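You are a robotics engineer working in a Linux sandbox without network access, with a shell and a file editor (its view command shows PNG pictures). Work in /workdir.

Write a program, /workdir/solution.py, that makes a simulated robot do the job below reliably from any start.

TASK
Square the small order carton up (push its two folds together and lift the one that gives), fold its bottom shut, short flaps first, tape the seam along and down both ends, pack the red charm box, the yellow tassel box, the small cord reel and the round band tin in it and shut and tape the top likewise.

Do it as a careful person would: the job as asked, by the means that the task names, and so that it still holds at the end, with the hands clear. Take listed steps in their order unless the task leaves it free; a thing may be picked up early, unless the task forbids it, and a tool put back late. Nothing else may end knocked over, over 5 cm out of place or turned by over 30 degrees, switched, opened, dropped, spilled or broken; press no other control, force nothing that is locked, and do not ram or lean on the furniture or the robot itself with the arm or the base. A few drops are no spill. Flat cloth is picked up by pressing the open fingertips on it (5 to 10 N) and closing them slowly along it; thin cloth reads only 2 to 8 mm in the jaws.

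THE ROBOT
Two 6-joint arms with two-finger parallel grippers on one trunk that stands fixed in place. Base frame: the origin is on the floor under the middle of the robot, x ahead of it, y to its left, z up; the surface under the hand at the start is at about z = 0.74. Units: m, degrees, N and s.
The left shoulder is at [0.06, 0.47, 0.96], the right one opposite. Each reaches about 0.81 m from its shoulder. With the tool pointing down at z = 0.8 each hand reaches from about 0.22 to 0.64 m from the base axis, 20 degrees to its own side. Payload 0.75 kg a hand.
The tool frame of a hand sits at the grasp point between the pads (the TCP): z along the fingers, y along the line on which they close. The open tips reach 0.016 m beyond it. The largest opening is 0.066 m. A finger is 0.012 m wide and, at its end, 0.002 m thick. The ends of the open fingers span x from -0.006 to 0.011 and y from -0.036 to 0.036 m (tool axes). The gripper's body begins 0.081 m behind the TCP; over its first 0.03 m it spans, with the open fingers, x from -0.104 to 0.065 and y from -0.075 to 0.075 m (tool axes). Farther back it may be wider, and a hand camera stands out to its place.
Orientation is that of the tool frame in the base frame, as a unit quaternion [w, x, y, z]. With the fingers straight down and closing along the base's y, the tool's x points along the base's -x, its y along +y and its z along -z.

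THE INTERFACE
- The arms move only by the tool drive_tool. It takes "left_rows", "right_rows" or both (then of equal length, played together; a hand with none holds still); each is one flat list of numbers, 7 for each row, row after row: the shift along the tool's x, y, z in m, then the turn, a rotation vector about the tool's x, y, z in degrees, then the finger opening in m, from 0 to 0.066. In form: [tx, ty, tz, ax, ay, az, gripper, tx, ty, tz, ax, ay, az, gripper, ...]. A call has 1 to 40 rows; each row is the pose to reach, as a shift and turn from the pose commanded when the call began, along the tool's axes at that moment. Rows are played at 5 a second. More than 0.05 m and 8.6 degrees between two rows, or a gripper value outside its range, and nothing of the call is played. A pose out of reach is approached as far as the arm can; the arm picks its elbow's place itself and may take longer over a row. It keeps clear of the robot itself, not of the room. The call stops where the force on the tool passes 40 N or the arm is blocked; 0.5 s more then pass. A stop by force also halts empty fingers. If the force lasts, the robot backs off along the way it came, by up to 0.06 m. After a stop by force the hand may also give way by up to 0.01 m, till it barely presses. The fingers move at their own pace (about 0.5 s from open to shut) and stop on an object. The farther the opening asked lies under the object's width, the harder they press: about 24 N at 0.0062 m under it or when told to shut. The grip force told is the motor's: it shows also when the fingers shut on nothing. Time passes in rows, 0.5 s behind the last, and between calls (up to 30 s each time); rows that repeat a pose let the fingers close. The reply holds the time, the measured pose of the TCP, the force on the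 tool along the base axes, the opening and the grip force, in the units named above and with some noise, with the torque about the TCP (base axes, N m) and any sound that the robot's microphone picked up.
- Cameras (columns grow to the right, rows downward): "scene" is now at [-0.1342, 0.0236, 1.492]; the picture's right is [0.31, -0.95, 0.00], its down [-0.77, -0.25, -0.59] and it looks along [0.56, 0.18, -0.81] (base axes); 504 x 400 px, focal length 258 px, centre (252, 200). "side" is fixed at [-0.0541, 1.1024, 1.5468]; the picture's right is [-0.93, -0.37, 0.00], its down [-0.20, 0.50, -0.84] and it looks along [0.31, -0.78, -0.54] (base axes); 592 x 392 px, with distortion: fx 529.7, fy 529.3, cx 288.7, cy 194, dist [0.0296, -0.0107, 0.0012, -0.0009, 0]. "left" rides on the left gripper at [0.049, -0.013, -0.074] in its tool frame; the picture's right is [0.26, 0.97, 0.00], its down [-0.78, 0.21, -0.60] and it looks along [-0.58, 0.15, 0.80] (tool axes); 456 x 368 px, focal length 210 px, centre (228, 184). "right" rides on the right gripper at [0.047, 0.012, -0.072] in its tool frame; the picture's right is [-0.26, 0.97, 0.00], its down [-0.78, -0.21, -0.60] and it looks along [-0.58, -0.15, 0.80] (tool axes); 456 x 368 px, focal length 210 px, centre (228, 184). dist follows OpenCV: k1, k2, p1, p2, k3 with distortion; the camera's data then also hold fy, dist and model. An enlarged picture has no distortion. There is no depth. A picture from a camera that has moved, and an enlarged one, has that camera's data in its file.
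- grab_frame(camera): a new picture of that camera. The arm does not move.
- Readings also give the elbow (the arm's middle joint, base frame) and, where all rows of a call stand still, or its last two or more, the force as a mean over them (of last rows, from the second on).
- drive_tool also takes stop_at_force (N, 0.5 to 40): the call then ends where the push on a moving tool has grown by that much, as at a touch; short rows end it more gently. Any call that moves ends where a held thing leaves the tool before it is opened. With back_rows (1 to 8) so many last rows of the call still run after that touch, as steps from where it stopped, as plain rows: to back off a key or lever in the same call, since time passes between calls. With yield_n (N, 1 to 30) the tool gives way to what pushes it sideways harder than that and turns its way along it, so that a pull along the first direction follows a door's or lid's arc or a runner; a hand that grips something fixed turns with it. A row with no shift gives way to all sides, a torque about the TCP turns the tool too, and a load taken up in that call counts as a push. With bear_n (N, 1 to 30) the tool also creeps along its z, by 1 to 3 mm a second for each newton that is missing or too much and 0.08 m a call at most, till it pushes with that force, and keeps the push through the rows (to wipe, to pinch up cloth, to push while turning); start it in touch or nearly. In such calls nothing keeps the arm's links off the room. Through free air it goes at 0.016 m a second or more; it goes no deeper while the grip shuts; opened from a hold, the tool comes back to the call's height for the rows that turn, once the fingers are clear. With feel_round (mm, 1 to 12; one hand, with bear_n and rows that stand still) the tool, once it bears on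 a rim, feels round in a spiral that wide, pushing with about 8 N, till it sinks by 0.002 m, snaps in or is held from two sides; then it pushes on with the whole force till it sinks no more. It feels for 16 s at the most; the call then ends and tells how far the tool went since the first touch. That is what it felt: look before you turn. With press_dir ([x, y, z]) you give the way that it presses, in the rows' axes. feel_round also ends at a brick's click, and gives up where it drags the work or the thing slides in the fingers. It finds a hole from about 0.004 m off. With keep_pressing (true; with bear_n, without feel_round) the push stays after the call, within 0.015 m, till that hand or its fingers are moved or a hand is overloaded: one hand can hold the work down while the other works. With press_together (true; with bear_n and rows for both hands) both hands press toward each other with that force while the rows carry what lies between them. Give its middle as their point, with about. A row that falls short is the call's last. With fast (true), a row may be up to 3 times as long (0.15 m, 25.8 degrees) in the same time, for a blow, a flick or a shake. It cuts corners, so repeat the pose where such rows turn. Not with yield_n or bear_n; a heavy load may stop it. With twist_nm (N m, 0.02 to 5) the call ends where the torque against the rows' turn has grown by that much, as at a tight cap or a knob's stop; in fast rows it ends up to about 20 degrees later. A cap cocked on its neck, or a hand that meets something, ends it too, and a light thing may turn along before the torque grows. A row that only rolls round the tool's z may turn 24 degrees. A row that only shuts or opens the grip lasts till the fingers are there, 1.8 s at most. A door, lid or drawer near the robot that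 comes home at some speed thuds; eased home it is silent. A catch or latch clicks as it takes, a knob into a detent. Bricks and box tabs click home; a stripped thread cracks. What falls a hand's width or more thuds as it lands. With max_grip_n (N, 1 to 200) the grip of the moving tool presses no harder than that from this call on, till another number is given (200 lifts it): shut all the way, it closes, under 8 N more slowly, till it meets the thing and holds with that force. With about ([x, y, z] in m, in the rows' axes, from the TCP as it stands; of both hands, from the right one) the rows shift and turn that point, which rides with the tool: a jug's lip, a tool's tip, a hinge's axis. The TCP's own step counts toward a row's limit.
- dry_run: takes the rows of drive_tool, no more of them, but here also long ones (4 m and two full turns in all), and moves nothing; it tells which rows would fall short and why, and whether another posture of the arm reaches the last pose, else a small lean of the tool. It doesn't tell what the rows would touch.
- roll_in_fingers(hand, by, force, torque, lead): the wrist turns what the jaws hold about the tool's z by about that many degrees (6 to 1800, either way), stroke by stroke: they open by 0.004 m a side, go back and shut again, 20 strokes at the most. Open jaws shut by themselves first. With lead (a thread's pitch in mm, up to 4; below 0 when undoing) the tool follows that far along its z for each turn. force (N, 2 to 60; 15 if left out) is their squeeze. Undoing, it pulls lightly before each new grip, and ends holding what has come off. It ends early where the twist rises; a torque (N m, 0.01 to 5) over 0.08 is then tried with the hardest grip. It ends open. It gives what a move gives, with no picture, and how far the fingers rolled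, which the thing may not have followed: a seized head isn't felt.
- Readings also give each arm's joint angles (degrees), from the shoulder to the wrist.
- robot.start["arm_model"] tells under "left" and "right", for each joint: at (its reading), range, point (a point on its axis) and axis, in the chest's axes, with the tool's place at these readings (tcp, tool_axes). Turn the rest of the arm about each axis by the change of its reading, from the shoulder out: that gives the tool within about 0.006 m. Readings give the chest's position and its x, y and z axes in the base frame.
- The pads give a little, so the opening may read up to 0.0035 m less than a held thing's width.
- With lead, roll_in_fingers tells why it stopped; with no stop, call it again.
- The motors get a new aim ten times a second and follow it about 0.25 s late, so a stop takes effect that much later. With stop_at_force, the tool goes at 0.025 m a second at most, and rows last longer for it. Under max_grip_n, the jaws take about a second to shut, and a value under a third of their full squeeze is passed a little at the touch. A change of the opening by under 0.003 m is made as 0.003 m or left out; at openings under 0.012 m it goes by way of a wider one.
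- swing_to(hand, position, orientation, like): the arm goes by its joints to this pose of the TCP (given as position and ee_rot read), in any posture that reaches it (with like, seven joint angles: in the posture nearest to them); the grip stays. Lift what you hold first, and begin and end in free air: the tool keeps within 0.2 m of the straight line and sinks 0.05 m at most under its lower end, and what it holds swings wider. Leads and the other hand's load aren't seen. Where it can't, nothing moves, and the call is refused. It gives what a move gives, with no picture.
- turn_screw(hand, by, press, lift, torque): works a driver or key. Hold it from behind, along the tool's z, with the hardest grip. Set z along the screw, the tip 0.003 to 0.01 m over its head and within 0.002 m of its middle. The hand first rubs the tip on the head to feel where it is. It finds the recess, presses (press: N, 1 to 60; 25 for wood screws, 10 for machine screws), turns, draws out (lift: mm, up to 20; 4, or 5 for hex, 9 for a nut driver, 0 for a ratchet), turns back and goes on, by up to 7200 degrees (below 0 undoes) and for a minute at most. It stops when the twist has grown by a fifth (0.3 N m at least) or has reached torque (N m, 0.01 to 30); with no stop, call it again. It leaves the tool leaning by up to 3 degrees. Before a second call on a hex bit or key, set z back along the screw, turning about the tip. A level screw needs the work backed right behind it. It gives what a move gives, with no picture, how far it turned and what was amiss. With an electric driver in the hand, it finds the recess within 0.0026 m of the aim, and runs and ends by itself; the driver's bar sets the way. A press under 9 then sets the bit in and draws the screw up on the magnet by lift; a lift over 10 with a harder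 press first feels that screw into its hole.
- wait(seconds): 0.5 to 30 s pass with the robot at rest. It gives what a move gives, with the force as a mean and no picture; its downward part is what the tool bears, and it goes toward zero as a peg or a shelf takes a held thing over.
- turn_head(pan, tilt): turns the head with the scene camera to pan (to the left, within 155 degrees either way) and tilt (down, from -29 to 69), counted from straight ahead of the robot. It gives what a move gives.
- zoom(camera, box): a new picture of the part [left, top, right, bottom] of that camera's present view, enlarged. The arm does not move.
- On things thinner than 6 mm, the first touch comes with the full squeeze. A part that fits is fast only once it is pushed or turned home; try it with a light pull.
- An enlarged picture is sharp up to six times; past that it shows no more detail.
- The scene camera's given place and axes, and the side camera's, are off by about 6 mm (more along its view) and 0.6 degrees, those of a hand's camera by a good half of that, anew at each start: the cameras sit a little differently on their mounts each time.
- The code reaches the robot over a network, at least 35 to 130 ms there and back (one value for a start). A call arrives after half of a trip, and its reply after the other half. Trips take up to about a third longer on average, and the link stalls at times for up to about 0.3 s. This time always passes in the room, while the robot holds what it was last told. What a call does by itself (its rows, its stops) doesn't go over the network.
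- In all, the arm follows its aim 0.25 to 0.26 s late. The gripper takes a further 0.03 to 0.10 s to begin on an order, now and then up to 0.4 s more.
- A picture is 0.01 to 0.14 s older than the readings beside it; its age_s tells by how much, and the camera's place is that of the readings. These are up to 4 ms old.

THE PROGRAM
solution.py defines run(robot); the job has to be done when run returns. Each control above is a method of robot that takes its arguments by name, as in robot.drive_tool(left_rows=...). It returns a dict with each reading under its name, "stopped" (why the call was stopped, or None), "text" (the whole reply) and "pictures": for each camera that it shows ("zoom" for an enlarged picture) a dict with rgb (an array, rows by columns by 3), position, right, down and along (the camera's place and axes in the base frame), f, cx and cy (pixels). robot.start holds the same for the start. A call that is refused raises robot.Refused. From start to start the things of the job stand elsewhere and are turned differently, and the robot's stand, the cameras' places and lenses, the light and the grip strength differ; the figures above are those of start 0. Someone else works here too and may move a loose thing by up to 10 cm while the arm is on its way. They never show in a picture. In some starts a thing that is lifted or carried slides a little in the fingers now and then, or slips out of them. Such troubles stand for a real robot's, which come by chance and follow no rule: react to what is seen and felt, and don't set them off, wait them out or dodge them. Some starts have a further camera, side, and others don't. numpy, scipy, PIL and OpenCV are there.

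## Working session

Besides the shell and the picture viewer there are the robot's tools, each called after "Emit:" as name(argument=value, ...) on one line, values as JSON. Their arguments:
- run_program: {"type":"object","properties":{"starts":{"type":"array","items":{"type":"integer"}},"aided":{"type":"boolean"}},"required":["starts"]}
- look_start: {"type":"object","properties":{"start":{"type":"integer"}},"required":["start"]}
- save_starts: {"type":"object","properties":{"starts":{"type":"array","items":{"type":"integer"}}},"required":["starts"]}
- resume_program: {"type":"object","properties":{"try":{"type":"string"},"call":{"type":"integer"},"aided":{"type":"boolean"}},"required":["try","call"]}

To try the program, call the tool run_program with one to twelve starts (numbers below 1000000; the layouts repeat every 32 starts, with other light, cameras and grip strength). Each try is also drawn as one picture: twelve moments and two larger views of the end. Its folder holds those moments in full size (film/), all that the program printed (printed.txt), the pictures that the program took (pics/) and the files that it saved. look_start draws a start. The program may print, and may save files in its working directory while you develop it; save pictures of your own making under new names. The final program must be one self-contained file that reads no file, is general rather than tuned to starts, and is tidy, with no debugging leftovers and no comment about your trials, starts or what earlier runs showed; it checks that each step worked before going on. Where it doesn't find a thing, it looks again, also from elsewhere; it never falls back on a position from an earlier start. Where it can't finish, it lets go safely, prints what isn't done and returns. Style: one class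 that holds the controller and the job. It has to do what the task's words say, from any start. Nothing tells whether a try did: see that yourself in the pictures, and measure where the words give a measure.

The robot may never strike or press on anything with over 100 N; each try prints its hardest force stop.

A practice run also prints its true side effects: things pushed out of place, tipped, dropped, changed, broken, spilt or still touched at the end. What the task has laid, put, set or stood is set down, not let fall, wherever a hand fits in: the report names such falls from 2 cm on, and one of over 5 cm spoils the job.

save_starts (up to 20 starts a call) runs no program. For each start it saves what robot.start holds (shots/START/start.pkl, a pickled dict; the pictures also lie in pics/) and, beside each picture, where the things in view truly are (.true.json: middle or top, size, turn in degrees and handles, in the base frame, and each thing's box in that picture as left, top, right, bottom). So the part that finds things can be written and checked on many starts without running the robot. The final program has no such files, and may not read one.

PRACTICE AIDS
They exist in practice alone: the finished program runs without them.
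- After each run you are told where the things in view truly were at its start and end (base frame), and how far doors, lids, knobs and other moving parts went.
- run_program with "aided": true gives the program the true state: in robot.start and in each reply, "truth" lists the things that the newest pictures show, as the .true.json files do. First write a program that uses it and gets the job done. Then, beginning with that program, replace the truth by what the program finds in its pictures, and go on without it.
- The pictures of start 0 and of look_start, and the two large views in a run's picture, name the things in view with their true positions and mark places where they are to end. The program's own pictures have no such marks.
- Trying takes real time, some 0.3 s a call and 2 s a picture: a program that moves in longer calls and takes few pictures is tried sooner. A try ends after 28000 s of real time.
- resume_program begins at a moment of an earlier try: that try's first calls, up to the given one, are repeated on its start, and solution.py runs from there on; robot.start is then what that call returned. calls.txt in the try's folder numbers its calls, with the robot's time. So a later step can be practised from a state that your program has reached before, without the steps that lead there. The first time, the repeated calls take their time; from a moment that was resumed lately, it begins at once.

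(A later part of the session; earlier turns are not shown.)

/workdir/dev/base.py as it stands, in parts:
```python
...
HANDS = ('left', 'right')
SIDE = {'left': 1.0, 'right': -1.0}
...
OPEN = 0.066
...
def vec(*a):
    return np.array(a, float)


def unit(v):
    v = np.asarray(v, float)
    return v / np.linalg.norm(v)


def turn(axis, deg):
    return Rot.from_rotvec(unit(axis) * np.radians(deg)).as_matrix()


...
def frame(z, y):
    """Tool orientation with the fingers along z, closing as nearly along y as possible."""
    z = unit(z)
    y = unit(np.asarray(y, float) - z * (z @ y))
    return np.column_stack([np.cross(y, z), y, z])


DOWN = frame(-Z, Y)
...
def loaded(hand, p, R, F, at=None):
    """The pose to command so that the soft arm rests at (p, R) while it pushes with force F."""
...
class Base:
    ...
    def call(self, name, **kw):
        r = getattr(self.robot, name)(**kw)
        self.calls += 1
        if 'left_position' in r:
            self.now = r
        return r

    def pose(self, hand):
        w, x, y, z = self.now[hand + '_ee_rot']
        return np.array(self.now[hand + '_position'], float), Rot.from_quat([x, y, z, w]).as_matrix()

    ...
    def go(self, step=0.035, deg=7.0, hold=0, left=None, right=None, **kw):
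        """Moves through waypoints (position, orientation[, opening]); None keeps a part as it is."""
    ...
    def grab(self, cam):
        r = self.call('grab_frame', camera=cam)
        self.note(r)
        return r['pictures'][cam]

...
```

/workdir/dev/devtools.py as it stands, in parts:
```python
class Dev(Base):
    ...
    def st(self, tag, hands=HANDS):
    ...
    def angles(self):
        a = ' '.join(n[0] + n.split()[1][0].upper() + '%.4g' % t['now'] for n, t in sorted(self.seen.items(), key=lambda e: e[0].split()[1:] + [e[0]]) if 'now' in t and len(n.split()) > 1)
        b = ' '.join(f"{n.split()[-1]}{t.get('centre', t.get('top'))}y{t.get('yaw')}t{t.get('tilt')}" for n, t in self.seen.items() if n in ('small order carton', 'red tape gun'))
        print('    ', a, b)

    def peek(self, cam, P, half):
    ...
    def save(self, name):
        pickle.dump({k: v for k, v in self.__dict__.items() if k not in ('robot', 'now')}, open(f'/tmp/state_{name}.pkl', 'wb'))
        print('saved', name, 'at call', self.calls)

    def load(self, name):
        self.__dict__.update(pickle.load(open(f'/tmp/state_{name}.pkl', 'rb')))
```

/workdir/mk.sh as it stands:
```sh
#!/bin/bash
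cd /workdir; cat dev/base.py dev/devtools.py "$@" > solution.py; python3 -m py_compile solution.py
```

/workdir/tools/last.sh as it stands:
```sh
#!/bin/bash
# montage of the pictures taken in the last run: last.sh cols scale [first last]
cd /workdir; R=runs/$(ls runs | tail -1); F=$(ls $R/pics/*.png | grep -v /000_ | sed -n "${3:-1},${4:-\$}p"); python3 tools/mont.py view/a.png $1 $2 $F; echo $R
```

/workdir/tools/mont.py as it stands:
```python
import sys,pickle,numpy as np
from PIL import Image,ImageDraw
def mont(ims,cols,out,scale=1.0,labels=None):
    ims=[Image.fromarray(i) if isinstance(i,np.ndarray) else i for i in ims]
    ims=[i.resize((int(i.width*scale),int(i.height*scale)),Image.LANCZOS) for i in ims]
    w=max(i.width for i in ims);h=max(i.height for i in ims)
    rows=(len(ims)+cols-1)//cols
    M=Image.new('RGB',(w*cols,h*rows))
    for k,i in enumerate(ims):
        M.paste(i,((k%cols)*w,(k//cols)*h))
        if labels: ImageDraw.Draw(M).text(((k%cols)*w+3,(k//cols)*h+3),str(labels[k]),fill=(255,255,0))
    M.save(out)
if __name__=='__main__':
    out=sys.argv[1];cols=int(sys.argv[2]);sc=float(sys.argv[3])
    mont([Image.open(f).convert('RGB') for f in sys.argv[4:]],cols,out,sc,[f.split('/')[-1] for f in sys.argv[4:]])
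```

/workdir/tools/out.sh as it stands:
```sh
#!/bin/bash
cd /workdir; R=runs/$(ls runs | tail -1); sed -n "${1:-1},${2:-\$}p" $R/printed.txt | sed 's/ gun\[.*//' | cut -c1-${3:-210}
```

Emit:
run_program(starts=[0], aided=true)

```text
start 0: the program ran to its end; ended at 38 s after 31 calls; force stops 0; side effects: order carton left is still touched; order carton right is still touched; picture: runs/018_start0/film.png
truly, at the start (base frame, m): small order carton middle [0.432, 0.135, 0.742], turned -90.0 degrees; red charm box middle [0.384, 0.394, 0.758], turned -149.0 degrees; small order carton inside top [0.387, 0.135, 0.828], turned -90.0 degrees; yellow tassel box middle [0.562, 0.394, 0.756], turned 148.0 degrees; small cord reel middle [0.285, -0.196, 0.759], turned 19.0 degrees; round band tin middle [0.524, -0.213, 0.755], turned 101.0 degrees; small order carton left bottom flap middle [0.342, 0.17, 0.749], turned to 0.0 degrees (shut 90.0, open 0.0); small order carton left wall middle [0.432, 0.17, 0.749], turned to 2.0 degrees (shut 90.0, open 0.0); small order carton front bottom flap middle [0.338, 0.135, 0.742], turned to 0.0 degrees (shut 90.0, open 0.0); small order carton back bottom flap middle [0.338, -0.035, 0.752], turned to 0.0 degrees (shut 90.0, open 0.0); small order carton left top flap middle [0.522, 0.17, 0.749], turned to 0.0 degrees (shut 90.0, open 0.0); small order carton back wall middle [0.432, -0.035, 0.752], turned to 178.0 degrees (shut 90.0, open 0.0); small order carton front top flap middle [0.526, 0.135, 0.742], turned to 0.0 degrees (shut 90.0, open 0.0); small order carton back top flap middle [0.526, -0.035, 0.752], turned to 0.0 degrees (shut 90.0, open 0.0)
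truly, at the end (base frame, m): small order carton middle [0.434, 0.137, 0.743], turned -89.0 degrees; red charm box middle [0.384, 0.394, 0.758], turned -149.0 degrees; small order carton inside top [0.389, 0.137, 0.83], turned -89.0 degrees; yellow tassel box middle [0.562, 0.394, 0.756], turned 148.0 degrees; small cord reel middle [0.285, -0.196, 0.759], turned 19.0 degrees; round band tin middle [0.524, -0.213, 0.755], turned 101.0 degrees; small order carton left wall middle [0.432, 0.228, 0.824], turned to 68.0 degrees (shut 90.0, open 0.0); small order carton left bottom flap middle [0.342, 0.226, 0.824], turned to 0.0 degrees (shut 90.0, open 0.0); small order carton right wall middle [0.437, -0.016, 0.825], turned to 68.0 degrees (shut 90.0, open 0.0); small order carton left top flap middle [0.522, 0.23, 0.824], turned to 0.0 degrees (shut 90.0, open 0.0); small order carton back wall middle [0.435, 0.076, 0.906], turned to 112.0 degrees (shut 90.0, open 0.0); small order carton right bottom flap middle [0.348, -0.017, 0.825], turned to -0.0 degrees (shut 90.0, open 0.0); small order carton right top flap middle [0.527, -0.013, 0.825], turned to -0.0 degrees (shut 90.0, open 0.0); small order carton back bottom flap middle [0.342, 0.074, 0.906], turned to 0.0 degrees (shut 90.0, open 0.0); small order carton front bottom flap middle [0.34, 0.135, 0.744], turned to 1.2 degrees (shut 90.0, open 0.0); small order carton back top flap middle [0.529, 0.078, 0.906], turned to 0.0 degrees (shut 90.0, open 0.0)
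truly, parts that move: small order carton left bottom flap turns from 90 (shut) to 0 (open) degrees: 0 at the start, 0 to 0 on the way, 0 at the end; small order carton left wall turns from 90 (shut) to 0 (open) degrees: 2 at the start, 2 to 71.3 on the way, 68 at the end; small order carton front bottom flap turns from 90 (shut) to 0 (open) degrees: 0 at the start, 0 to 1.2 on the way, 1.2 at the end; small order carton back bottom flap turns from 90 (shut) to 0 (open) degrees: 0 at the start, 0 to 0 on the way, 0 at the end; small order carton left top flap turns from 90 (shut) to 0 (open) degrees: 0 at the start, 0 to 0 on the way, 0 at the end; small order carton back wall turns from 90 (shut) to 0 (open) degrees: 178 at the start, 108.7 to 178 on the way, 112 at the end; small order carton front top flap turns from 90 (shut) to 0 (open) degrees: 0 at the start, 0 to 0.1 on the way, 0.1 at the end; small order carton back top flap turns from 90 (shut) to 0 (open) degrees: 0 at the start, 0 to 0 on the way, 0 at the end
3, 0.755], 'size': [0.054, 0.054, 0.03], 'yaw': 101.0, 'tilt': 0, 'foot_top_z': [0.74, 0.77]}
{'name': 'small order carton left bottom flap', 'centre': [0.342, 0.226, 0.824], 'handles': [[0.308, 0.215, 0.849]], 'moves': 'turns', 'axis': [0.01, -0.36, 0.93], 'pivot': [0.385, 0.227, 0.824], 'now': 0.0, 'shut_open': [90.0, 0.0]}
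{'name': 'small order carton left wall', 'centre': [0.432, 0.228, 0.824], 'moves': 'turns', 'axis': [-1.0, -0.02, 0.0], 'pivot': [0.433, 0.196, 0.902], 'now': 68.0, 'shut_open': [90.0, 0.0]}
{'name': 'small order carton front bottom flap', 'centre': [0.34, 0.135, 0.744], 'handles': [[0.305, 0.173, 0.744]], 'moves': 'turns', 'axis': [-0.02, 1.0, -0.01], 'pivot': [0.383, 0.136, 0.743], 'now': 1.2, 'shut_open': [90.0, 0.0]}
{'name': 'small order carton back bottom flap', 'centre': [0.342, 0.074, 0.906], 'handles': [[0.308, 0.034, 0.906]], 'moves': 'turns', 'axis': [0.02, -1.0, 0.01], 'pivot': [0.385, 0.075, 0.906], 'now': 0.0, 'shut_open': [90.0, 0.0]}
{'name': 'small order carton left top flap', 'centre': [0.522, 0.23, 0.824], 'handles': [[0.557, 0.231, 0.824]], 'moves': 'turns', 'axis': [-0.01, 0.36, -0.93], 'pivot': [0.479, 0.229, 0.824], 'now': 0.0, 'shut_open': [90.0, 0.0]}
{'name': 'small order carton back wall', 'centre': [0.435, 0.076, 0.906], 'moves': 'turns', 'axis': [-1.0, -0.02, 0.0], 'pivot': [0.438, -0.044, 0.905], 'now': 112.0, 'shut_open': [90.0, 0.0]}
{'name': 'small order carton front top flap', 'centre': [0.528, 0.139, 0.743], 'handles': [[0.563, 0.14, 0.743]], 'moves': 'turns', 'axis': [0.02, -1.0, 0.01], 'pivot': [0.485, 0.138, 0.743], 'now': 0.1, 'shut_open': [90.0, 0.0]}
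{'name': 'small order carton back top flap', 'centre': [0.529, 0.078, 0.906], 'handles': [[0.564, 0.078, 0.906]], 'moves': 'turns', 'axis': [-0.02, 1.0, -0.01], 'pivot': [0.486, 0.077, 0.906], 'now': 0.0, 'shut_open': [90.0, 0.0]}
{'name': 'small order carton right bottom flap', 'centre': [0.348, -0.017, 0.825], 'handles': [[0.313, -0.008, 0.8]], 'moves': 'turns', 'axis': [-0.01, 0.36, -0.93], 'pivot': [0.391, -0.016, 0.825], 'now': -0.0, 'shut_open': [90.0, 0.0]}
{'name': 'red tape gun', 'centre': [0.461, -0.338, 0.769], 'size': [0.307, 0.125, 0.058], 'yaw': 5.0, 'tilt': 0, 'foot_top_z': [0.74, 0.798], 'handles': [[0.369, -0.363, 0.769]]}
{'name': 'small order carton right wall', 'centre': [0.437, -0.016, 0.825], 'moves': 'turns', 'axis': [-1.0, -0.02, 0.0], 'pivot': [0.437, 0.017, 0.747], 'now': 68.0, 'shut_open': [90.0, 0.0]}
saved b at call 31
```

```bash
cd /workdir; tools/out.sh | grep -v "^{" ; tools/last.sh 4 0.85 2
```

```text
[5|11s] touch: L [0.433,0.276,0.76] e[-1,1,0] r[1,0,0] F[0,0,1] g50.0 R [0.432,-0.167,0.757] e[0,0,0] r[0,0,0] F[-2,-1,1] g50.0 STOP row 9 (right hand): the force on the tool changed by as much as was asked; th
[6|13s] in: L [0.426,0.265,0.76] e[13,44,-4] r[2,0,3] F[-4,23,4] g50.0 R [0.429,-0.158,0.758] e[32,-52,-2] r[-3,0,-7] F[-3,-24,5] g50.0
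[7|15s] th12: L [0.426,0.264,0.76] e[13,43,-5] r[2,1,3] F[-6,21,3] g50.2 R [0.428,-0.156,0.784] e[32,-56,-17] r[-4,1,-8] F[1,-18,0] g50.2
   dev [-5. -2. -9.] [-6. -1. -0.]
[8|17s] th22: L [0.426,0.264,0.76] e[10,34,-3] r[2,1,3] F[-4,17,1] g50.2 R [0.431,-0.148,0.816] e[30,-46,-12] r[-3,1,-7] F[1,-14,2] g50.0
   dev [-2. -3. -5.] [-6. -1. -0.]
     bB0 fB0 lB0 rB-0 bT0 fT0.1 lT0 bW158.3 lW21.8 carton[0.432, 0.135, 0.742]y-90.0t0
[11|19s] th35: L [0.429,0.263,0.76] e[7,18,-1] r[1,1,3] F[0,10,-1] g50.0 R [0.433,-0.13,0.851] e[22,-31,-9] r[-2,0,-5] F[0,-10,3] g49.8
   dev [ 1. -3. -3.] [-3. -3.  1.]
[12|21s] th50: L [0.43,0.261,0.762] e[5,7,2] r[1,0,2] F[1,3,0] g50.0 R [0.427,-0.09,0.895] e[11,-12,3] r[0,-1,-2] F[-2,-6,2] g50.0
   dev [-5.  7.  8.] [-2. -7.  3.]
     bB0 fB0.6 lB0 rB-0 bT0 fT0.1 lT0 bW122.4 lW57.6 rW57.6 carton[0.433, 0.13, 0.743]y-90.0t1
[14|23s] th62: L [0.432,0.262,0.762] e[5,4,4] r[0,0,1] F[0,3,8] g50.0 R [0.424,-0.059,0.913] e[6,-7,2] r[0,0,-1] F[-3,-6,-1] g50.0
   dev [-8.  8.  6.] [-0. -7.  4.]
   TEXT 15 right hand out of reach, approached as far as the arm can: row 3 (row 3: the arm is stretched; short by 0.006 m and 0.0 degrees)
[15|24s] th72: L [0.432,0.263,0.763] e[5,2,5] r[0,-1,1] F[1,0,3] g49.8 R [0.433,-0.049,0.923] e[0,0,0] r[0,0,0] F[-1,-4,1] g50.0
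   dev [ 1. -9.  5.] [ 0. -7.  5.]
     bB0 fB0.7 lB0 rB-0 bT0 fT0.1 lT0 bW108.7 lW71.3 rW71.3 carton[0.437, 0.129, 0.748]y-88.0t2
saved a at call 16
[17|25s] eased: L [0.431,0.267,0.762] e[-1,-8,2] r[0,1,0] F[4,-4,4] g49.8 R [0.434,-0.075,0.902] e[3,-3,-2] r[-1,0,-1] F[3,-1,6] g49.8
     bB0 fB1.2 lB0 rB-0 bT0 fT0.1 lT0 bW118.2 lW61.8 rW61.8 carton[0.434, 0.131, 0.742]y-89.0t0
   TEXT 20 right hand out of reach, approached as far as the arm can: row 4 (row 4: the arm is stretched; short by 0.006 m and 0.0 degrees)
[20|29s] th75: L [0.432,0.252,0.82] e[8,10,-1] r[0,0,2] F[-1,6,4] g49.6 R [0.441,-0.055,0.914] e[0,0,0] r[0,0,0] F[2,-4,0] g50.0
   dev [  9. -24.  -7.] [ 0. -5.  1.]
     bB0 fB1.2 lB0 rB-0 bT0 fT0.1 lT0 bW115.1 lW64.9 rW64.9 carton[0.436, 0.138, 0.744]y-88.0t1
   TEXT 22 right hand out of reach, approached as far as the arm can: row 1 (row 1: the arm is stretched; short by 0.009 m and 0.0 degrees)
[22|30s] th90: L [0.432,0.253,0.82] e[7,-8,-3] r[0,0,2] F[1,4,4] g50.0 R [0.44,-0.054,0.913] e[0,0,0] r[0,0,0] F[0,-5,0] g50.0
   dev [  7. -67. -14.] [  0. -23.  -1.]
     bB0 fB1.2 lB0 rB-0 bT0 fT0.1 lT0 bW114.5 lW65.5 rW65.5 carton[0.436, 0.138, 0.744]y-88.0t1
   TEXT 24 right hand out of reach, approached as far as the arm can: row 1 (row 1: the arm is stretched; short by 0.008 m and 0.0 degrees)
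[24|31s] th102: L [0.432,0.254,0.819] e[6,-20,-2] r[1,0,2] F[1,4,1] g50.0 R [0.436,-0.051,0.916] e[0,0,0] r[0,0,0] F[0,-6,0] g50.0
   dev [  4. -99.  -7.] [ -0. -35.  -0.]
     bB0 fB1.2 lB0 rB-0 bT0 fT0.1 lT0 bW112.8 lW67.2 rW67.2 carton[0.434, 0.137, 0.744]y-89.0t1
   TEXT 26 right hand out of reach, approached as far as the arm can: row 1 (row 1: the arm is stretched; short by 0.015 m and 0.0 degrees)
[26|32s] free: L [0.432,0.255,0.819] e[0,-41,-12] r[0,0,0] F[-2,4,2] g50.0 R [0.436,-0.05,0.916] e[0,0,0] r[0,0,0] F[-1,-6,0] g50.0
     bB0 fB1.2 lB0 rB-0 bT0 fT0.1 lT0 bW112.4 lW67.6 rW67.6 carton[0.434, 0.137, 0.744]y-89.0t1
     bB0 fB1.2 lB0 rB-0 bT0 fT0.1 lT0 bW112 lW68 rW68 carton[0.434, 0.137, 0.743]y-89.0t1
saved b at call 31
runs/018_start0
```

View /workdir/view/a.png

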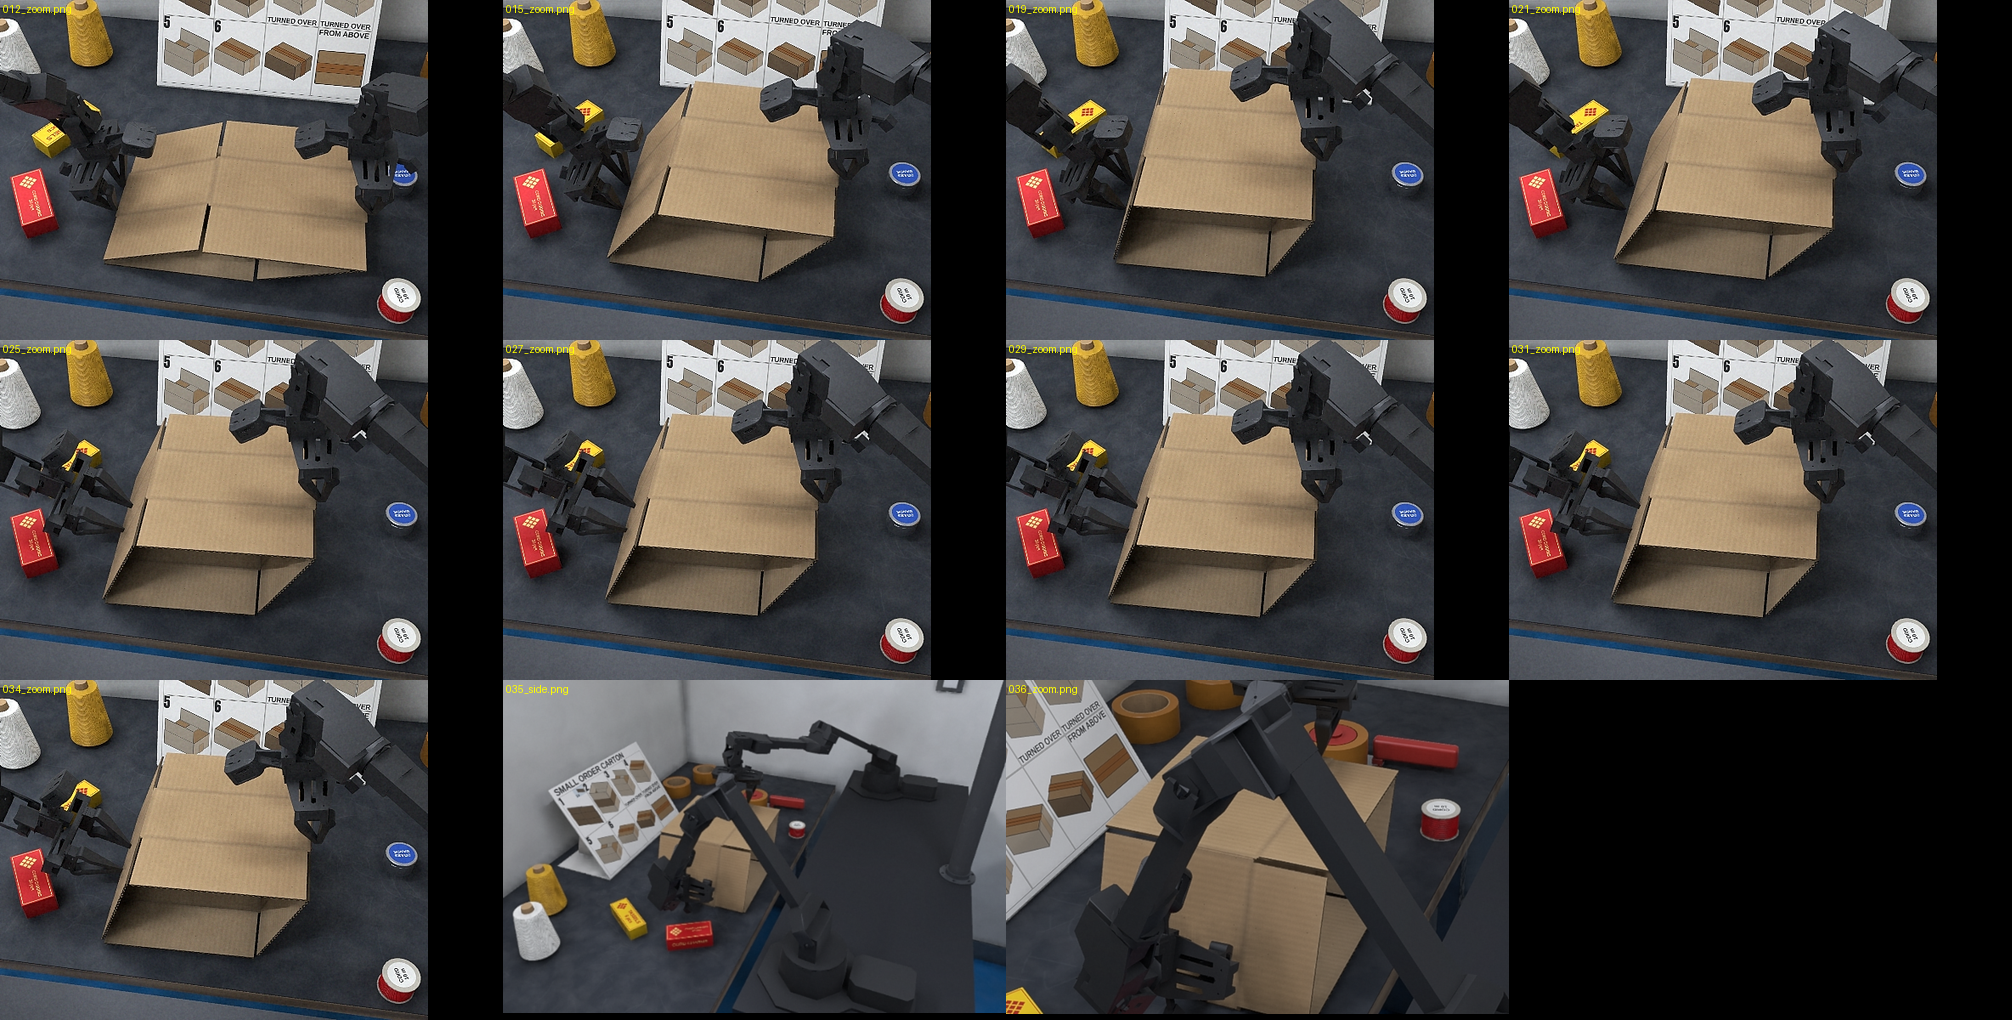

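```bash
cd /workdir; cat > dev/e7.py <<'E'

def sin(a): return np.sin(np.radians(a))
def cos(a): return np.cos(np.radians(a))
def run(robot):
    j = Dev(robot)
    j.call('turn_head', pan=3, tilt=50); j.views={}
    x0,yl,yr=.432,.255,-.155
    def look():
        j.peek('scene',[.4,.03,.85],.33); j.angles()
    def tool(h,tip,t,F=np.zeros(3)):
        s=SIDE[h]; R=turn(X,-s*t)@frame(-Z,X*s)
        return (*loaded(h,tip-.016*R[:,2],R,F,tip),.05)
    def tip(h): p,R=j.pose(h); return p+.016*R[:,2]
    a={'left':vec(x0,yl+.018,.76),'right':vec(x0,yr-.018,.76)}
    T={'left':16,'right':-8}
    j.go(**{h:tool(h,a[h]+Z*.08,T[h]) for h in HANDS})
    j.go(**{h:tool(h,a[h],T[h]) for h in HANDS})
    for h in HANDS:
        j.go(step=.004,stop_at_force=3,**{h:(j.cmd[h][0]-Z*.04,None)})
        a[h][2]=tip(h)[2]
    a['left'][1]=yl+.006; a['right'][1]=yr-.006
    j.go(step=.008,hold=1,**{h:tool(h,a[h],T[h],F=vec(0,-SIDE[h]*20,-3)) for h in HANDS}); j.st('in')
    a={h:vec(x0,tip(h)[1],a[h][2]) for h in HANDS}
    def shift(th): return vec(-.04,-.125,0)*min(1,(1-cos(th))/(1-cos(80)))
    def corner(th,sh=None): return a['right']+vec(0,.17*(1-cos(th)),.17*sin(th))+shift(sh or th)
    def push(th):
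        d=unit(vec(0,.24+.17*cos(th),-.17*sin(th))); return d*min(20,3.6/(sin(th)*d[1]+cos(th)*d[2]))
    def arc(ths):
        j.go(step=.012,hold=1,right=[tool('right',corner(th)+Z*.002,-8,push(th)) for th in ths],
             left=[tool('left',a['left']+shift(th),np.interp(th,[25,80],[16,40]),vec(0,-push(th)[1]-1,-3)) for th in ths])
        th=ths[-1]; j.st('th%d'%th); print('   dev',np.round((tip('right')-corner(th))*1000),np.round((tip('left')-a['left']-shift(th))*1000)); look()
    arc([6,12,17,22]); arc([30,40,50,60,70,80])
    j.save('a')
    L=a['left']+shift(80)
    wall=lambda th,r,out: L+vec(0,-r*cos(th)+out*sin(th),r*sin(th)+out*cos(th))
    j.go(step=.015,right=tool('right',corner(66,80),-8),left=tool('left',L+vec(0,.006,.003),40)); j.st('eased'); look()
    j.go(step=.02,left=[tool('left',wall(70,.05,.012),52),tool('left',wall(70,.07,.006),68)])
    for th in (80,92,102):
        F=vec(0,8,-2)
        j.go(step=.01,hold=1,right=tool('right',corner(th,80),-8,F),left=tool('left',wall(th,.07,-.003),68,vec(0,-8,0)))
        j.st('th%d'%th); print('   dev',np.round((tip('right')-corner(th,80))*1000),np.round((tip('left')-wall(th,.07,0))*1000)); look()
    j.go(step=.015,right=[tool('right',corner(88,80),-8),tool('right',corner(88,80)-Y*.03,-8)],left=[tool('left',wall(90,.07,0),68),tool('left',wall(90,.08,.02),68)]); j.st('free'); look()
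    j.call('wait',seconds=5); look()
    j.save('b')
E
./mk.sh dev/e7.py
```

```text
(no output)
```

Emit:
run_program(starts=[0], aided=true)

```text
start 0: the program ran to its end; ended at 37 s after 24 calls; force stops 0; side effects: none; picture: runs/019_start0/film.png
truly, at the start (base frame, m): small order carton middle [0.432, 0.135, 0.742], turned -90.0 degrees; red charm box middle [0.384, 0.394, 0.758], turned -149.0 degrees; small order carton inside top [0.387, 0.135, 0.828], turned -90.0 degrees; yellow tassel box middle [0.562, 0.394, 0.756], turned 148.0 degrees; small cord reel middle [0.285, -0.196, 0.759], turned 19.0 degrees; round band tin middle [0.524, -0.213, 0.755], turned 101.0 degrees; small order carton left bottom flap middle [0.342, 0.17, 0.749], turned to 0.0 degrees (shut 90.0, open 0.0); small order carton left wall middle [0.432, 0.17, 0.749], turned to 2.0 degrees (shut 90.0, open 0.0); small order carton front bottom flap middle [0.338, 0.135, 0.742], turned to 0.0 degrees (shut 90.0, open 0.0); small order carton back bottom flap middle [0.338, -0.035, 0.752], turned to 0.0 degrees (shut 90.0, open 0.0); small order carton left top flap middle [0.522, 0.17, 0.749], turned to 0.0 degrees (shut 90.0, open 0.0); small order carton back wall middle [0.432, -0.035, 0.752], turned to 178.0 degrees (shut 90.0, open 0.0); small order carton front top flap middle [0.526, 0.135, 0.742], turned to 0.0 degrees (shut 90.0, open 0.0); small order carton back top flap middle [0.526, -0.035, 0.752], turned to 0.0 degrees (shut 90.0, open 0.0)
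truly, at the end (base frame, m): small order carton middle [0.394, 0.033, 0.742], turned -89.0 degrees; red charm box middle [0.384, 0.394, 0.758], turned -149.0 degrees; small order carton inside top [0.351, 0.032, 0.83], turned -89.0 degrees; yellow tassel box middle [0.562, 0.394, 0.756], turned 148.0 degrees; small cord reel middle [0.285, -0.196, 0.759], turned 19.0 degrees; round band tin middle [0.524, -0.213, 0.755], turned 101.0 degrees; small order carton left wall middle [0.394, 0.075, 0.78], turned to 23.5 degrees (shut 90.0, open 0.0); small order carton back wall middle [0.397, -0.123, 0.814], turned to 156.5 degrees (shut 90.0, open 0.0); small order carton left bottom flap middle [0.304, 0.074, 0.781], turned to 0.0 degrees (shut 90.0, open 0.0); small order carton back bottom flap middle [0.303, -0.125, 0.815], turned to 0.0 degrees (shut 90.0, open 0.0); small order carton left top flap middle [0.484, 0.077, 0.779], turned to 0.0 degrees (shut 90.0, open 0.0); small order carton back top flap middle [0.491, -0.122, 0.813], turned to 0.0 degrees (shut 90.0, open 0.0); small order carton right bottom flap middle [0.307, -0.167, 0.778], turned to 1.2 degrees (shut 90.0, open 0.0); small order carton front bottom flap middle [0.3, 0.031, 0.744], turned to 0.3 degrees (shut 90.0, open 0.0); small order carton front top flap middle [0.488, 0.034, 0.742], turned to 0.7 degrees (shut 90.0, open 0.0); red tape gun middle [0.461, -0.338, 0.769], turned 5.0 degrees
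truly, parts that move: small order carton left bottom flap turns from 90 (shut) to 0 (open) degrees: 0 at the start, 0 to 0 on the way, 0 at the end; small order carton left wall turns from 90 (shut) to 0 (open) degrees: 2 at the start, 2 to 79.6 on the way, 23.5 at the end; small order carton front bottom flap turns from 90 (shut) to 0 (open) degrees: 0 at the start, 0 to 0.3 on the way, 0.3 at the end; small order carton back bottom flap turns from 90 (shut) to 0 (open) degrees: 0 at the start, 0 to 0 on the way, 0 at the end; small order carton left top flap turns from 90 (shut) to 0 (open) degrees: 0 at the start, 0 to 0 on the way, 0 at the end; small order carton back wall turns from 90 (shut) to 0 (open) degrees: 178 at the start, 100.4 to 178 on the way, 156.5 at the end; small order carton front top flap turns from 90 (shut) to 0 (open) degrees: 0 at the start, 0 to 0.7 on the way, 0.7 at the end; small order carton back top flap turns from 90 (shut) to 0 (open) degrees: 0 at the start, 0 to 0 on the way, 0 at the end
[6|13s] in: L [0.427,0.265,0.761] e[14,44,-4] r[2,0,3] F[-4,23,3] g50.0 R [0.427,-0.158,0.758] e[30,-52,-1] r[-4,0,-7] F[-1,-22,6] g49.6
[7|16s] th22: L [0.423,0.255,0.76] e[11,38,-4] r[1,1,3] F[-5,18,3] g50.0 R [0.425,-0.158,0.81] e[26,-45,-13] r[-4,1,-7] F[1,-14,1] g50.2
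   dev [ -4.  -2. -10.] [-6.  1. -0.]
     bB0 fB0 lB0 rB-0 bT0 fT0.1 lT0 bW160.2 lW19.8 carton[0.427, 0.127, 0.742]y-90.0t0 gun[0.461, -0.338, 0.769]y5.0t0
[10|20s] th80: L [0.404,0.155,0.763] e[19,17,6] r[0,-1,2] F[0,9,9] g49.8 R [0.392,-0.142,0.92] e[8,-10,-5] r[-1,1,-1] F[1,-2,3] g50.2
   dev [-0. -0. -5.] [12.  9.  6.]
     bB0 fB0.1 lB0 rB-0 bT0 fT0.1 lT0 bW100.4 lW79.6 rW79.6 carton[0.4, 0.021, 0.744]y-92.0t1
saved a at call 11
[12|21s] eased: L [0.401,0.154,0.763] e[9,2,3] r[0,0,1] F[4,-1,4] g49.2 R [0.392,-0.184,0.906] e[0,-2,-7] r[-1,1,-1] F[3,2,0] g50.0
     bB0 fB0.2 lB0 rB-0 bT0 fT0.5 lT0 bW116 lW64 rW64 carton[0.398, 0.02, 0.744]y-92.0t1
[15|25s] th80: L [0.382,0.124,0.822] e[0,1,1] r[0,0,0] F[-1,-1,0] g50.0 R [0.377,-0.125,0.924] e[-1,-2,1] r[-1,0,0] F[-2,-2,-1] g50.0
   dev [-16.  17.  -0.] [-10. -15.   3.]
     bB0 fB0.3 lB0 rB1.2 bT0 fT0.7 lT0 bW156.5 lW23.5 carton[0.394, 0.033, 0.742]y-89.0t1 gun[0.461, -0.338, 0.769]y5.0t0
[17|27s] th92: L [0.381,0.138,0.819] e[-1,1,-5] r[1,1,0] F[2,-1,-2] g50.0 R [0.376,-0.09,0.927] e[0,-2,1] r[0,0,0] F[-2,-3,-1] g50.0
   dev [-16.  17.   0.] [-11. -14.  -2.]
     bB0 fB0.3 lB0 rB1.2 bT0 fT0.7 lT0 bW156.5 lW23.5 carton[0.394, 0.033, 0.742]y-89.0t1 gun[0.461, -0.338, 0.769]y5.0t0
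[19|29s] th102: L [0.382,0.149,0.817] e[-1,0,-5] r[0,1,0] F[1,-1,-2] g50.0 R [0.375,-0.06,0.924] e[1,-2,2] r[0,0,0] F[-2,-3,-1] g50.0
   dev [-17.  17.   1.] [-11. -16.  -2.]
     bB0 fB0.3 lB0 rB1.2 bT0 fT0.7 lT0 bW156.5 lW23.5 carton[0.394, 0.033, 0.742]y-89.0t1 gun[0.461, -0.338, 0.769]y5.0t0
[21|31s] free: L [0.391,0.171,0.824] e[-1,0,-7] r[0,1,0] F[1,0,-2] g50.0 R [0.392,-0.147,0.92] e[0,1,-7] r[-1,1,0] F[3,2,0] g50.0
     bB0 fB0.3 lB0 rB1.2 bT0 fT0.7 lT0 bW156.5 lW23.5 carton[0.394, 0.033, 0.742]y-89.0t1 gun[0.461, -0.338, 0.769]y5.0t0
     bB0 fB0.3 lB0 rB1.2 bT0 fT0.7 lT0 bW156.5 lW23.5 carton[0.394, 0.033, 0.742]y-89.0t1 gun[0.461, -0.338, 0.769]y5.0t0
saved b at call 24
```

```bash
cd /workdir; tools/last.sh 4 0.7 2
```

```text
runs/019_start0
```

View /workdir/view/a.png

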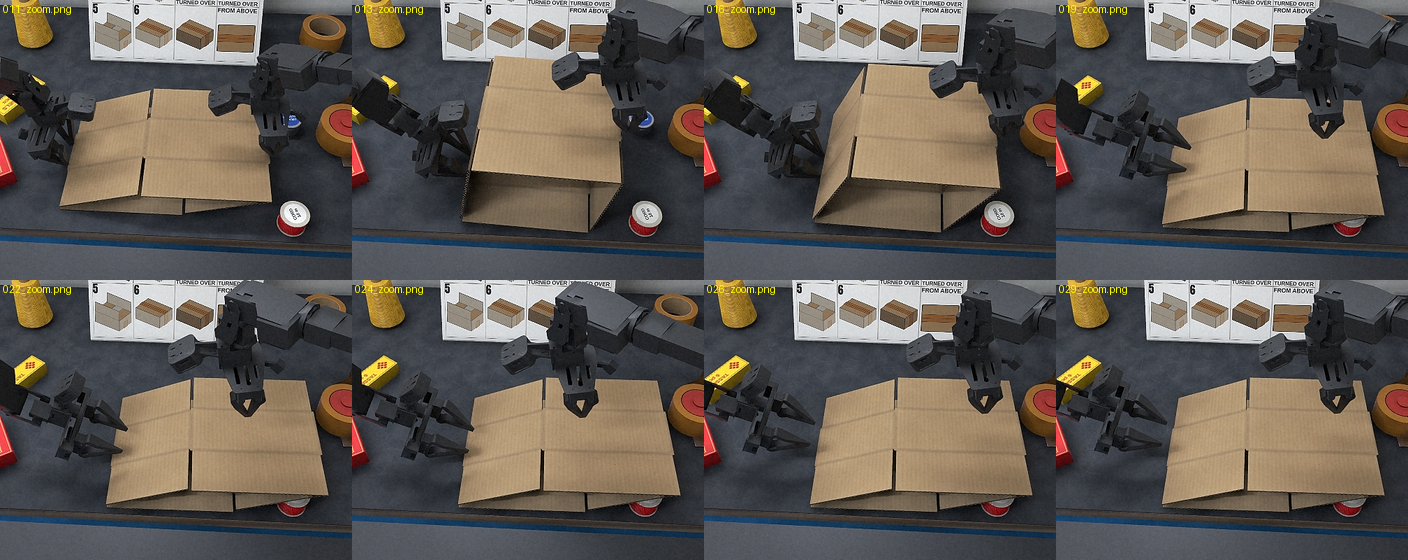

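```bash
cd /workdir; cut -c1-200 runs/010_start0/printed.txt | sed 's/ gun\[.*//'; cat > dev/e8.py <<'E'

def sin(a): return np.sin(np.radians(a))
def cos(a): return np.cos(np.radians(a))
def run(robot):
    j = Dev(robot); j.load('a')
    def look():
        j.peek('scene',[.4,.03,.85],.33); j.angles()
    def tool(h,tip,t,F=np.zeros(3)):
        s=SIDE[h]; R=turn(X,-s*t)@frame(-Z,X*s)
        return (*loaded(h,tip-.016*R[:,2],R,F,tip),.05)
    def tip(h): p,R=j.pose(h); return p+.016*R[:,2]
    c80=tip('right')
    def corner(th): return c80+vec(0,.17*(cos(80)-cos(th)),.17*(sin(th)-sin(80)))
    j.st('start')
    for k in range(3):
        j.call('wait',seconds=(2,8,20)[k]); j.st('wait'); 
    look()
    for th in (70,60,50,40,30,24):
        j.go(step=.01,hold=2,right=tool('right',corner(th)-Z*.006,-8)); j.st('th%d'%th); look()
E
./mk.sh dev/e8.py
```

```text
[1|22s] 30: L [0.454,0.265,0.761] e[9,19,4] r[0,0,2] F[-5,12,10] g51.2 R [0.462,-0.156,0.818] e[18,-28,-12] r[0,1,-3] F[2,-14,2] g50.0
     bB0 fB0 lB0 rB-0 bT0 fT-0 lT0 bW156.8 lW23.2 carton[0.448, 0.136, 0.742]y-89.0t0
[4|24s] 45: L [0.456,0.274,0.763] e[11,15,5] r[0,-1,2] F[1,8,4] g50.0 R [0.464,-0.131,0.851] e[20,-26,-8] r[0,1,-3] F[0,-10,3] g50.0
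     bB0 fB0 lB0 rB-0 bT0 fT-0 lT0 rT-0 bW142.8 lW37.2 carton[0.449, 0.143, 0.744]y-89.0t1
[6|25s] 60: L [0.45,0.266,0.764] e[5,3,4] r[0,-1,1] F[0,0,3] g50.0 R [0.444,-0.078,0.878] e[-1,-3,-2] r[0,1,0] F[-1,-1,1] g50.0
     bB0 lB0 rB-0 bT0 fT-0 lT0 rT-0 bW154.9 lW25.1 rW25.1 carton[0.439, 0.135, 0.778]y-90.0t16
[8|27s] 60: L [0.445,0.261,0.797] e[0,2,1] r[0,0,1] F[-2,1,0] g50.0 R [0.445,-0.078,0.879] e[0,-3,-2] r[0,0,0] F[-1,-2,0] g50.0
     bB0 lB0 rB-0 bT0 fT-0 lT0 rT-0 bW154.9 lW25.1 rW25.1 carton[0.427, 0.126, 0.801]y-93.0t19
[10|29s] 90: L [0.443,0.271,0.806] e[-2,0,1] r[0,0,1] F[-2,1,2] g50.0 R [0.445,-0.004,0.896] e[0,-4,-2] r[0,0,0] F[-1,-2,0] g50.0
     fB0.8 lB0 rB-0 bT-0.1 fT-0 lT0 rT1 bW164.3 lW15.7 rW15.7 carton[0.378, 0.148, 0.822]y-114.0t27
saved a at call 11
[12|32s] back: L [0.444,0.271,0.806] e[-1,0,1] r[0,0,1] F[-2,0,1] g50.0 R [0.446,-0.135,0.903] e[1,0,-8] r[1,1,0] F[2,1,-2] g50.0
     fB0.9 lB-0.1 bT-0.9 fT1.9 lT-0.9 rT0.6 bW164.7 lW15.3 rW15.3 carton[0.385, 0.124, 0.768]y-116.0t10
     fB0.9 lB-0.1 bT-0.9 fT1.9 lT-1 rT0.7 bW165.1 lW14.9 rW14.9 carton[0.385, 0.125, 0.772]y-117.0t14
39.25134587287903
```

Emit:
resume_program(try="019_start0", call=11, aided=true)

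```text
start 0: the program ran to its end; ended at 62 s after 16 calls; force stops 0; side effects: order carton left is still touched; order carton back is still touched; picture: runs/020_start0/film.png
truly, at the start (base frame, m): small order carton middle [0.432, 0.135, 0.742], turned -90.0 degrees; red charm box middle [0.384, 0.394, 0.758], turned -149.0 degrees; small order carton inside top [0.387, 0.135, 0.828], turned -90.0 degrees; yellow tassel box middle [0.562, 0.394, 0.756], turned 148.0 degrees; small cord reel middle [0.285, -0.196, 0.759], turned 19.0 degrees; round band tin middle [0.524, -0.213, 0.755], turned 101.0 degrees; small order carton left bottom flap middle [0.342, 0.17, 0.749], turned to 0.0 degrees (shut 90.0, open 0.0); small order carton left wall middle [0.432, 0.17, 0.749], turned to 2.0 degrees (shut 90.0, open 0.0); small order carton front bottom flap middle [0.338, 0.135, 0.742], turned to 0.0 degrees (shut 90.0, open 0.0); small order carton back bottom flap middle [0.338, -0.035, 0.752], turned to 0.0 degrees (shut 90.0, open 0.0); small order carton left top flap middle [0.522, 0.17, 0.749], turned to 0.0 degrees (shut 90.0, open 0.0); small order carton back wall middle [0.432, -0.035, 0.752], turned to 178.0 degrees (shut 90.0, open 0.0); small order carton front top flap middle [0.526, 0.135, 0.742], turned to 0.0 degrees (shut 90.0, open 0.0); small order carton back top flap middle [0.526, -0.035, 0.752], turned to 0.0 degrees (shut 90.0, open 0.0)
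truly, at the end (base frame, m): small order carton middle [0.395, 0.013, 0.742], turned -90.0 degrees; red charm box middle [0.384, 0.394, 0.758], turned -149.0 degrees; small order carton inside top [0.352, 0.013, 0.829], turned -90.0 degrees; yellow tassel box middle [0.562, 0.394, 0.756], turned 148.0 degrees; small cord reel middle [0.285, -0.198, 0.759], turned 20.0 degrees; round band tin middle [0.524, -0.213, 0.755], turned 101.0 degrees; small order carton left wall middle [0.396, 0.057, 0.782], turned to 25.2 degrees (shut 90.0, open 0.0); small order carton right wall middle [0.396, -0.185, 0.779], turned to 25.2 degrees (shut 90.0, open 0.0); red tape gun middle [0.461, -0.338, 0.769], turned 5.0 degrees; small order carton left bottom flap middle [0.306, 0.056, 0.783], turned to 0.0 degrees (shut 90.0, open 0.0); small order carton back wall middle [0.396, -0.141, 0.818], turned to 154.9 degrees (shut 90.0, open 0.0); small order carton right bottom flap middle [0.307, -0.183, 0.783], turned to 6.0 degrees (shut 90.0, open 0.0); small order carton right top flap middle [0.486, -0.185, 0.778], turned to 0.5 degrees (shut 90.0, open 0.0); small order carton left top flap middle [0.486, 0.057, 0.781], turned to -0.2 degrees (shut 90.0, open 0.0); small order carton back bottom flap middle [0.303, -0.141, 0.823], turned to -4.5 degrees (shut 90.0, open 0.0); small order carton front bottom flap middle [0.302, 0.013, 0.743], turned to 0.2 degrees (shut 90.0, open 0.0)
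truly, parts that move: small order carton left bottom flap turns from 90 (shut) to 0 (open) degrees: 0 at the start, 0 to 0 on the way, 0 at the end; small order carton left wall turns from 90 (shut) to 0 (open) degrees: 2 at the start, 2 to 82.4 on the way, 25.2 at the end; small order carton front bottom flap turns from 90 (shut) to 0 (open) degrees: 0 at the start, 0 to 0.2 on the way, 0.2 at the end; small order carton back bottom flap turns from 90 (shut) to 0 (open) degrees: 0 at the start, -4.5 to 0 on the way, -4.5 at the end; small order carton left top flap turns from 90 (shut) to 0 (open) degrees: 0 at the start, -0.2 to 0 on the way, -0.2 at the end; small order carton back wall turns from 90 (shut) to 0 (open) degrees: 178 at the start, 97.6 to 178 on the way, 154.9 at the end; small order carton front top flap turns from 90 (shut) to 0 (open) degrees: 0 at the start, 0 to 3.2 on the way, 1.2 at the end; small order carton back top flap turns from 90 (shut) to 0 (open) degrees: 0 at the start, 0 to 0 on the way, 0 at the end
[11|20s] start: L [0.404,0.155,0.763] e[19,17,6] r[0,-1,2] F[0,9,9] g49.8 R [0.392,-0.142,0.92] e[8,-10,-5] r[-1,1,-1] F[2,-1,2] g50.2
[12|22s] wait: L [0.402,0.154,0.763] e[18,16,6] r[0,-1,2] F[2,6,7] g49.4 R [0.391,-0.14,0.92] e[7,-8,-4] r[-1,1,-1] F[2,-2,0] g50.0
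[13|31s] wait: L [0.402,0.152,0.763] e[17,14,6] r[0,-1,2] F[2,7,11] g49.6 R [0.389,-0.138,0.921] e[4,-6,-3] r[-1,1,-1] F[1,-1,0] g50.0
[14|52s] wait: L [0.401,0.151,0.763] e[17,13,6] r[0,-1,2] F[2,9,9] g49.6 R [0.388,-0.137,0.923] e[4,-5,-2] r[-1,0,-1] F[0,-1,0] g50.0
     bB0 fB0.1 lB0 rB-0 bT0 fT0.1 lT0 bW97.6 lW82.4 rW82.4 carton[0.397, 0.017, 0.745]y-92.0t1
[16|54s] th70: L [0.401,0.151,0.763] e[16,13,6] r[0,-1,2] F[3,7,8] g49.4 R [0.396,-0.176,0.91] e[4,-5,4] r[-1,0,-1] F[0,-2,6] g49.6
     bB0 fB0.2 lB0 rB-0 bT0 fT3.2 lT0 bW111.8 lW68.2 rW68.2 carton[0.396, 0.017, 0.745]y-92.0t3
[18|55s] th60: L [0.401,0.151,0.763] e[16,13,6] r[0,-1,2] F[2,5,8] g49.4 R [0.394,-0.202,0.896] e[2,-5,2] r[-1,1,-2] F[-1,-3,7] g49.2
     bB0 fB0.2 lB0 rB-0 bT0 fT3 lT0 bW122.6 lW57.4 rW57.4 carton[0.396, 0.017, 0.744]y-92.0t3
[20|57s] th50: L [0.401,0.151,0.763] e[16,13,6] r[0,-1,2] F[3,6,10] g49.6 R [0.393,-0.228,0.875] e[1,-6,-1] r[-1,1,-2] F[2,-1,3] g49.6
     bB0 fB0.2 lB0 rB-0 bT0 fT2.6 lT0 bW133.8 lW46.2 carton[0.397, 0.017, 0.744]y-92.0t3 gun[0.461, -0.338, 0.769]y5.0t0
[22|59s] th40: L [0.401,0.151,0.763] e[16,13,6] r[0,-1,2] F[1,6,10] g49.6 R [0.393,-0.246,0.855] e[1,-3,-1] r[-1,1,-1] F[1,0,2] g49.8
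     bB0 fB0.2 lB0 rB-0 bT0 fT2.2 lT-0.2 bW142.8 lW37.2 carton[0.398, 0.018, 0.744]y-91.0t2 gun[0.461, -0.338, 0.769]y5.0t0
[24|61s] th30: L [0.395,0.145,0.763] e[11,7,6] r[0,-1,1] F[1,4,8] g49.6 R [0.394,-0.261,0.837] e[2,-2,6] r[0,0,-1] F[1,0,2] g50.0
     bB0 fB0.2 lB0 rB1 bT0 fT1.2 lT-0.2 bW149.2 lW30.8 carton[0.396, 0.012, 0.742]y-90.0t0 gun[0.461, -0.338, 0.769]y5.0t0
[26|62s] th24: L [0.395,0.145,0.763] e[11,7,6] r[0,-1,1] F[1,3,7] g49.6 R [0.394,-0.269,0.823] e[2,-1,7] r[0,0,-1] F[0,-1,5] g49.8
     bB-4.5 fB0.2 lB0 rB6 bT0 fT1.2 lT-0.2 bW154.8 lW25.2 carton[0.395, 0.013, 0.742]y-90.0t1 gun[0.461, -0.338, 0.769]y5.0t0
```

```bash
cd /workdir
cat > dev/e9.py <<'E'

def sin(a): return np.sin(np.radians(a))
def cos(a): return np.cos(np.radians(a))
def run(robot):
    j = Dev(robot)
    j.call('turn_head', pan=3, tilt=50); j.views={}
    x0,yl,yr=.432,.255,-.155
    def look():
        j.peek('scene',[.4,.05,.85],.33); j.angles()
    def left(tip,t,F=np.zeros(3)):
        R=turn(X,-t)@frame(-Z,X); return (*loaded('left',tip-.016*R[:,2],R,F,tip),.05)
    def right(tip,t,F=np.zeros(3)):
        R=turn(X,t)@DOWN; return (*loaded('right',tip-R@vec(0,-.033,.016),R,F,tip),OPEN)
    def tip(h): p,R=j.pose(h); return p+R@vec(0,-.033*(h=='right'),.016)
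    a={'left':vec(x0,yl+.018,.76),'right':vec(x0,yr-.014,.76)}
    j.go(left=[left(a['left']+Z*.08,16),left(a['left'],16)],right=[right(a['right']+Z*.08,20),right(a['right'],20)])
    for h in HANDS:
        j.go(step=.004,stop_at_force=3,**{h:(j.cmd[h][0]-Z*.04,None)})
        a[h][2]=tip(h)[2]
    j.st('touch')
    a['left'][1]=yl+.006; a['right'][1]=yr
    j.go(step=.008,hold=1,left=left(a['left'],16,vec(0,-16,-3)),right=right(a['right'],20,vec(0,16,-3))); j.st('in'); j.grab('right')
    a={h:vec(x0,tip(h)[1],a[h][2]) for h in HANDS}
    def shift(th): return vec(-.02,-.15,0)*min(1,(1-cos(th))/(1-cos(88)))
    def corner(th): return a['right']+vec(0,.17*(1-cos(th)),.17*sin(th))+shift(th)
    def push(th):
        d=unit(vec(0,.24+.17*cos(th),-.17*sin(th))); return d*min(16,3.4/(sin(th)*d[1]+cos(th)*d[2]))
    def arc(ths):
        j.go(step=.012,hold=1,right=[right(corner(th)-Z*np.interp(th,[15,60],[-.004,.008]),20,push(th)) for th in ths],
             left=[left(a['left']+shift(th),np.interp(th,[25,88],[16,48]),vec(0,-push(th)[1]-1,-2)) for th in ths])
        th=ths[-1]; j.st('th%d'%th); print('   dev',np.round((tip('right')-corner(th))*1000),np.round((tip('left')-a['left']-shift(th))*1000)); look()
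    arc([6,12,17,22]); arc([30,40,50]); arc([60,70,80,88]); j.grab('right')
    j.save('a')
    def bear(ws,**kw):
        j.go(step=.01,right=ws,bear_n=8,press_dir=(j.cmd['right'][1].T@-Z).tolist(),**kw)
    bear((None,None),hold=6); j.st('bear'); look()
    j.go(left=[left(a['left']+shift(88)+vec(0,.03,.01),45),left(a['left']+shift(88)+vec(0,.17,.2),30)]); j.st('left off'); look()
    j.save('b')
E
./mk.sh dev/e9.py
```

```text
(no output)
```

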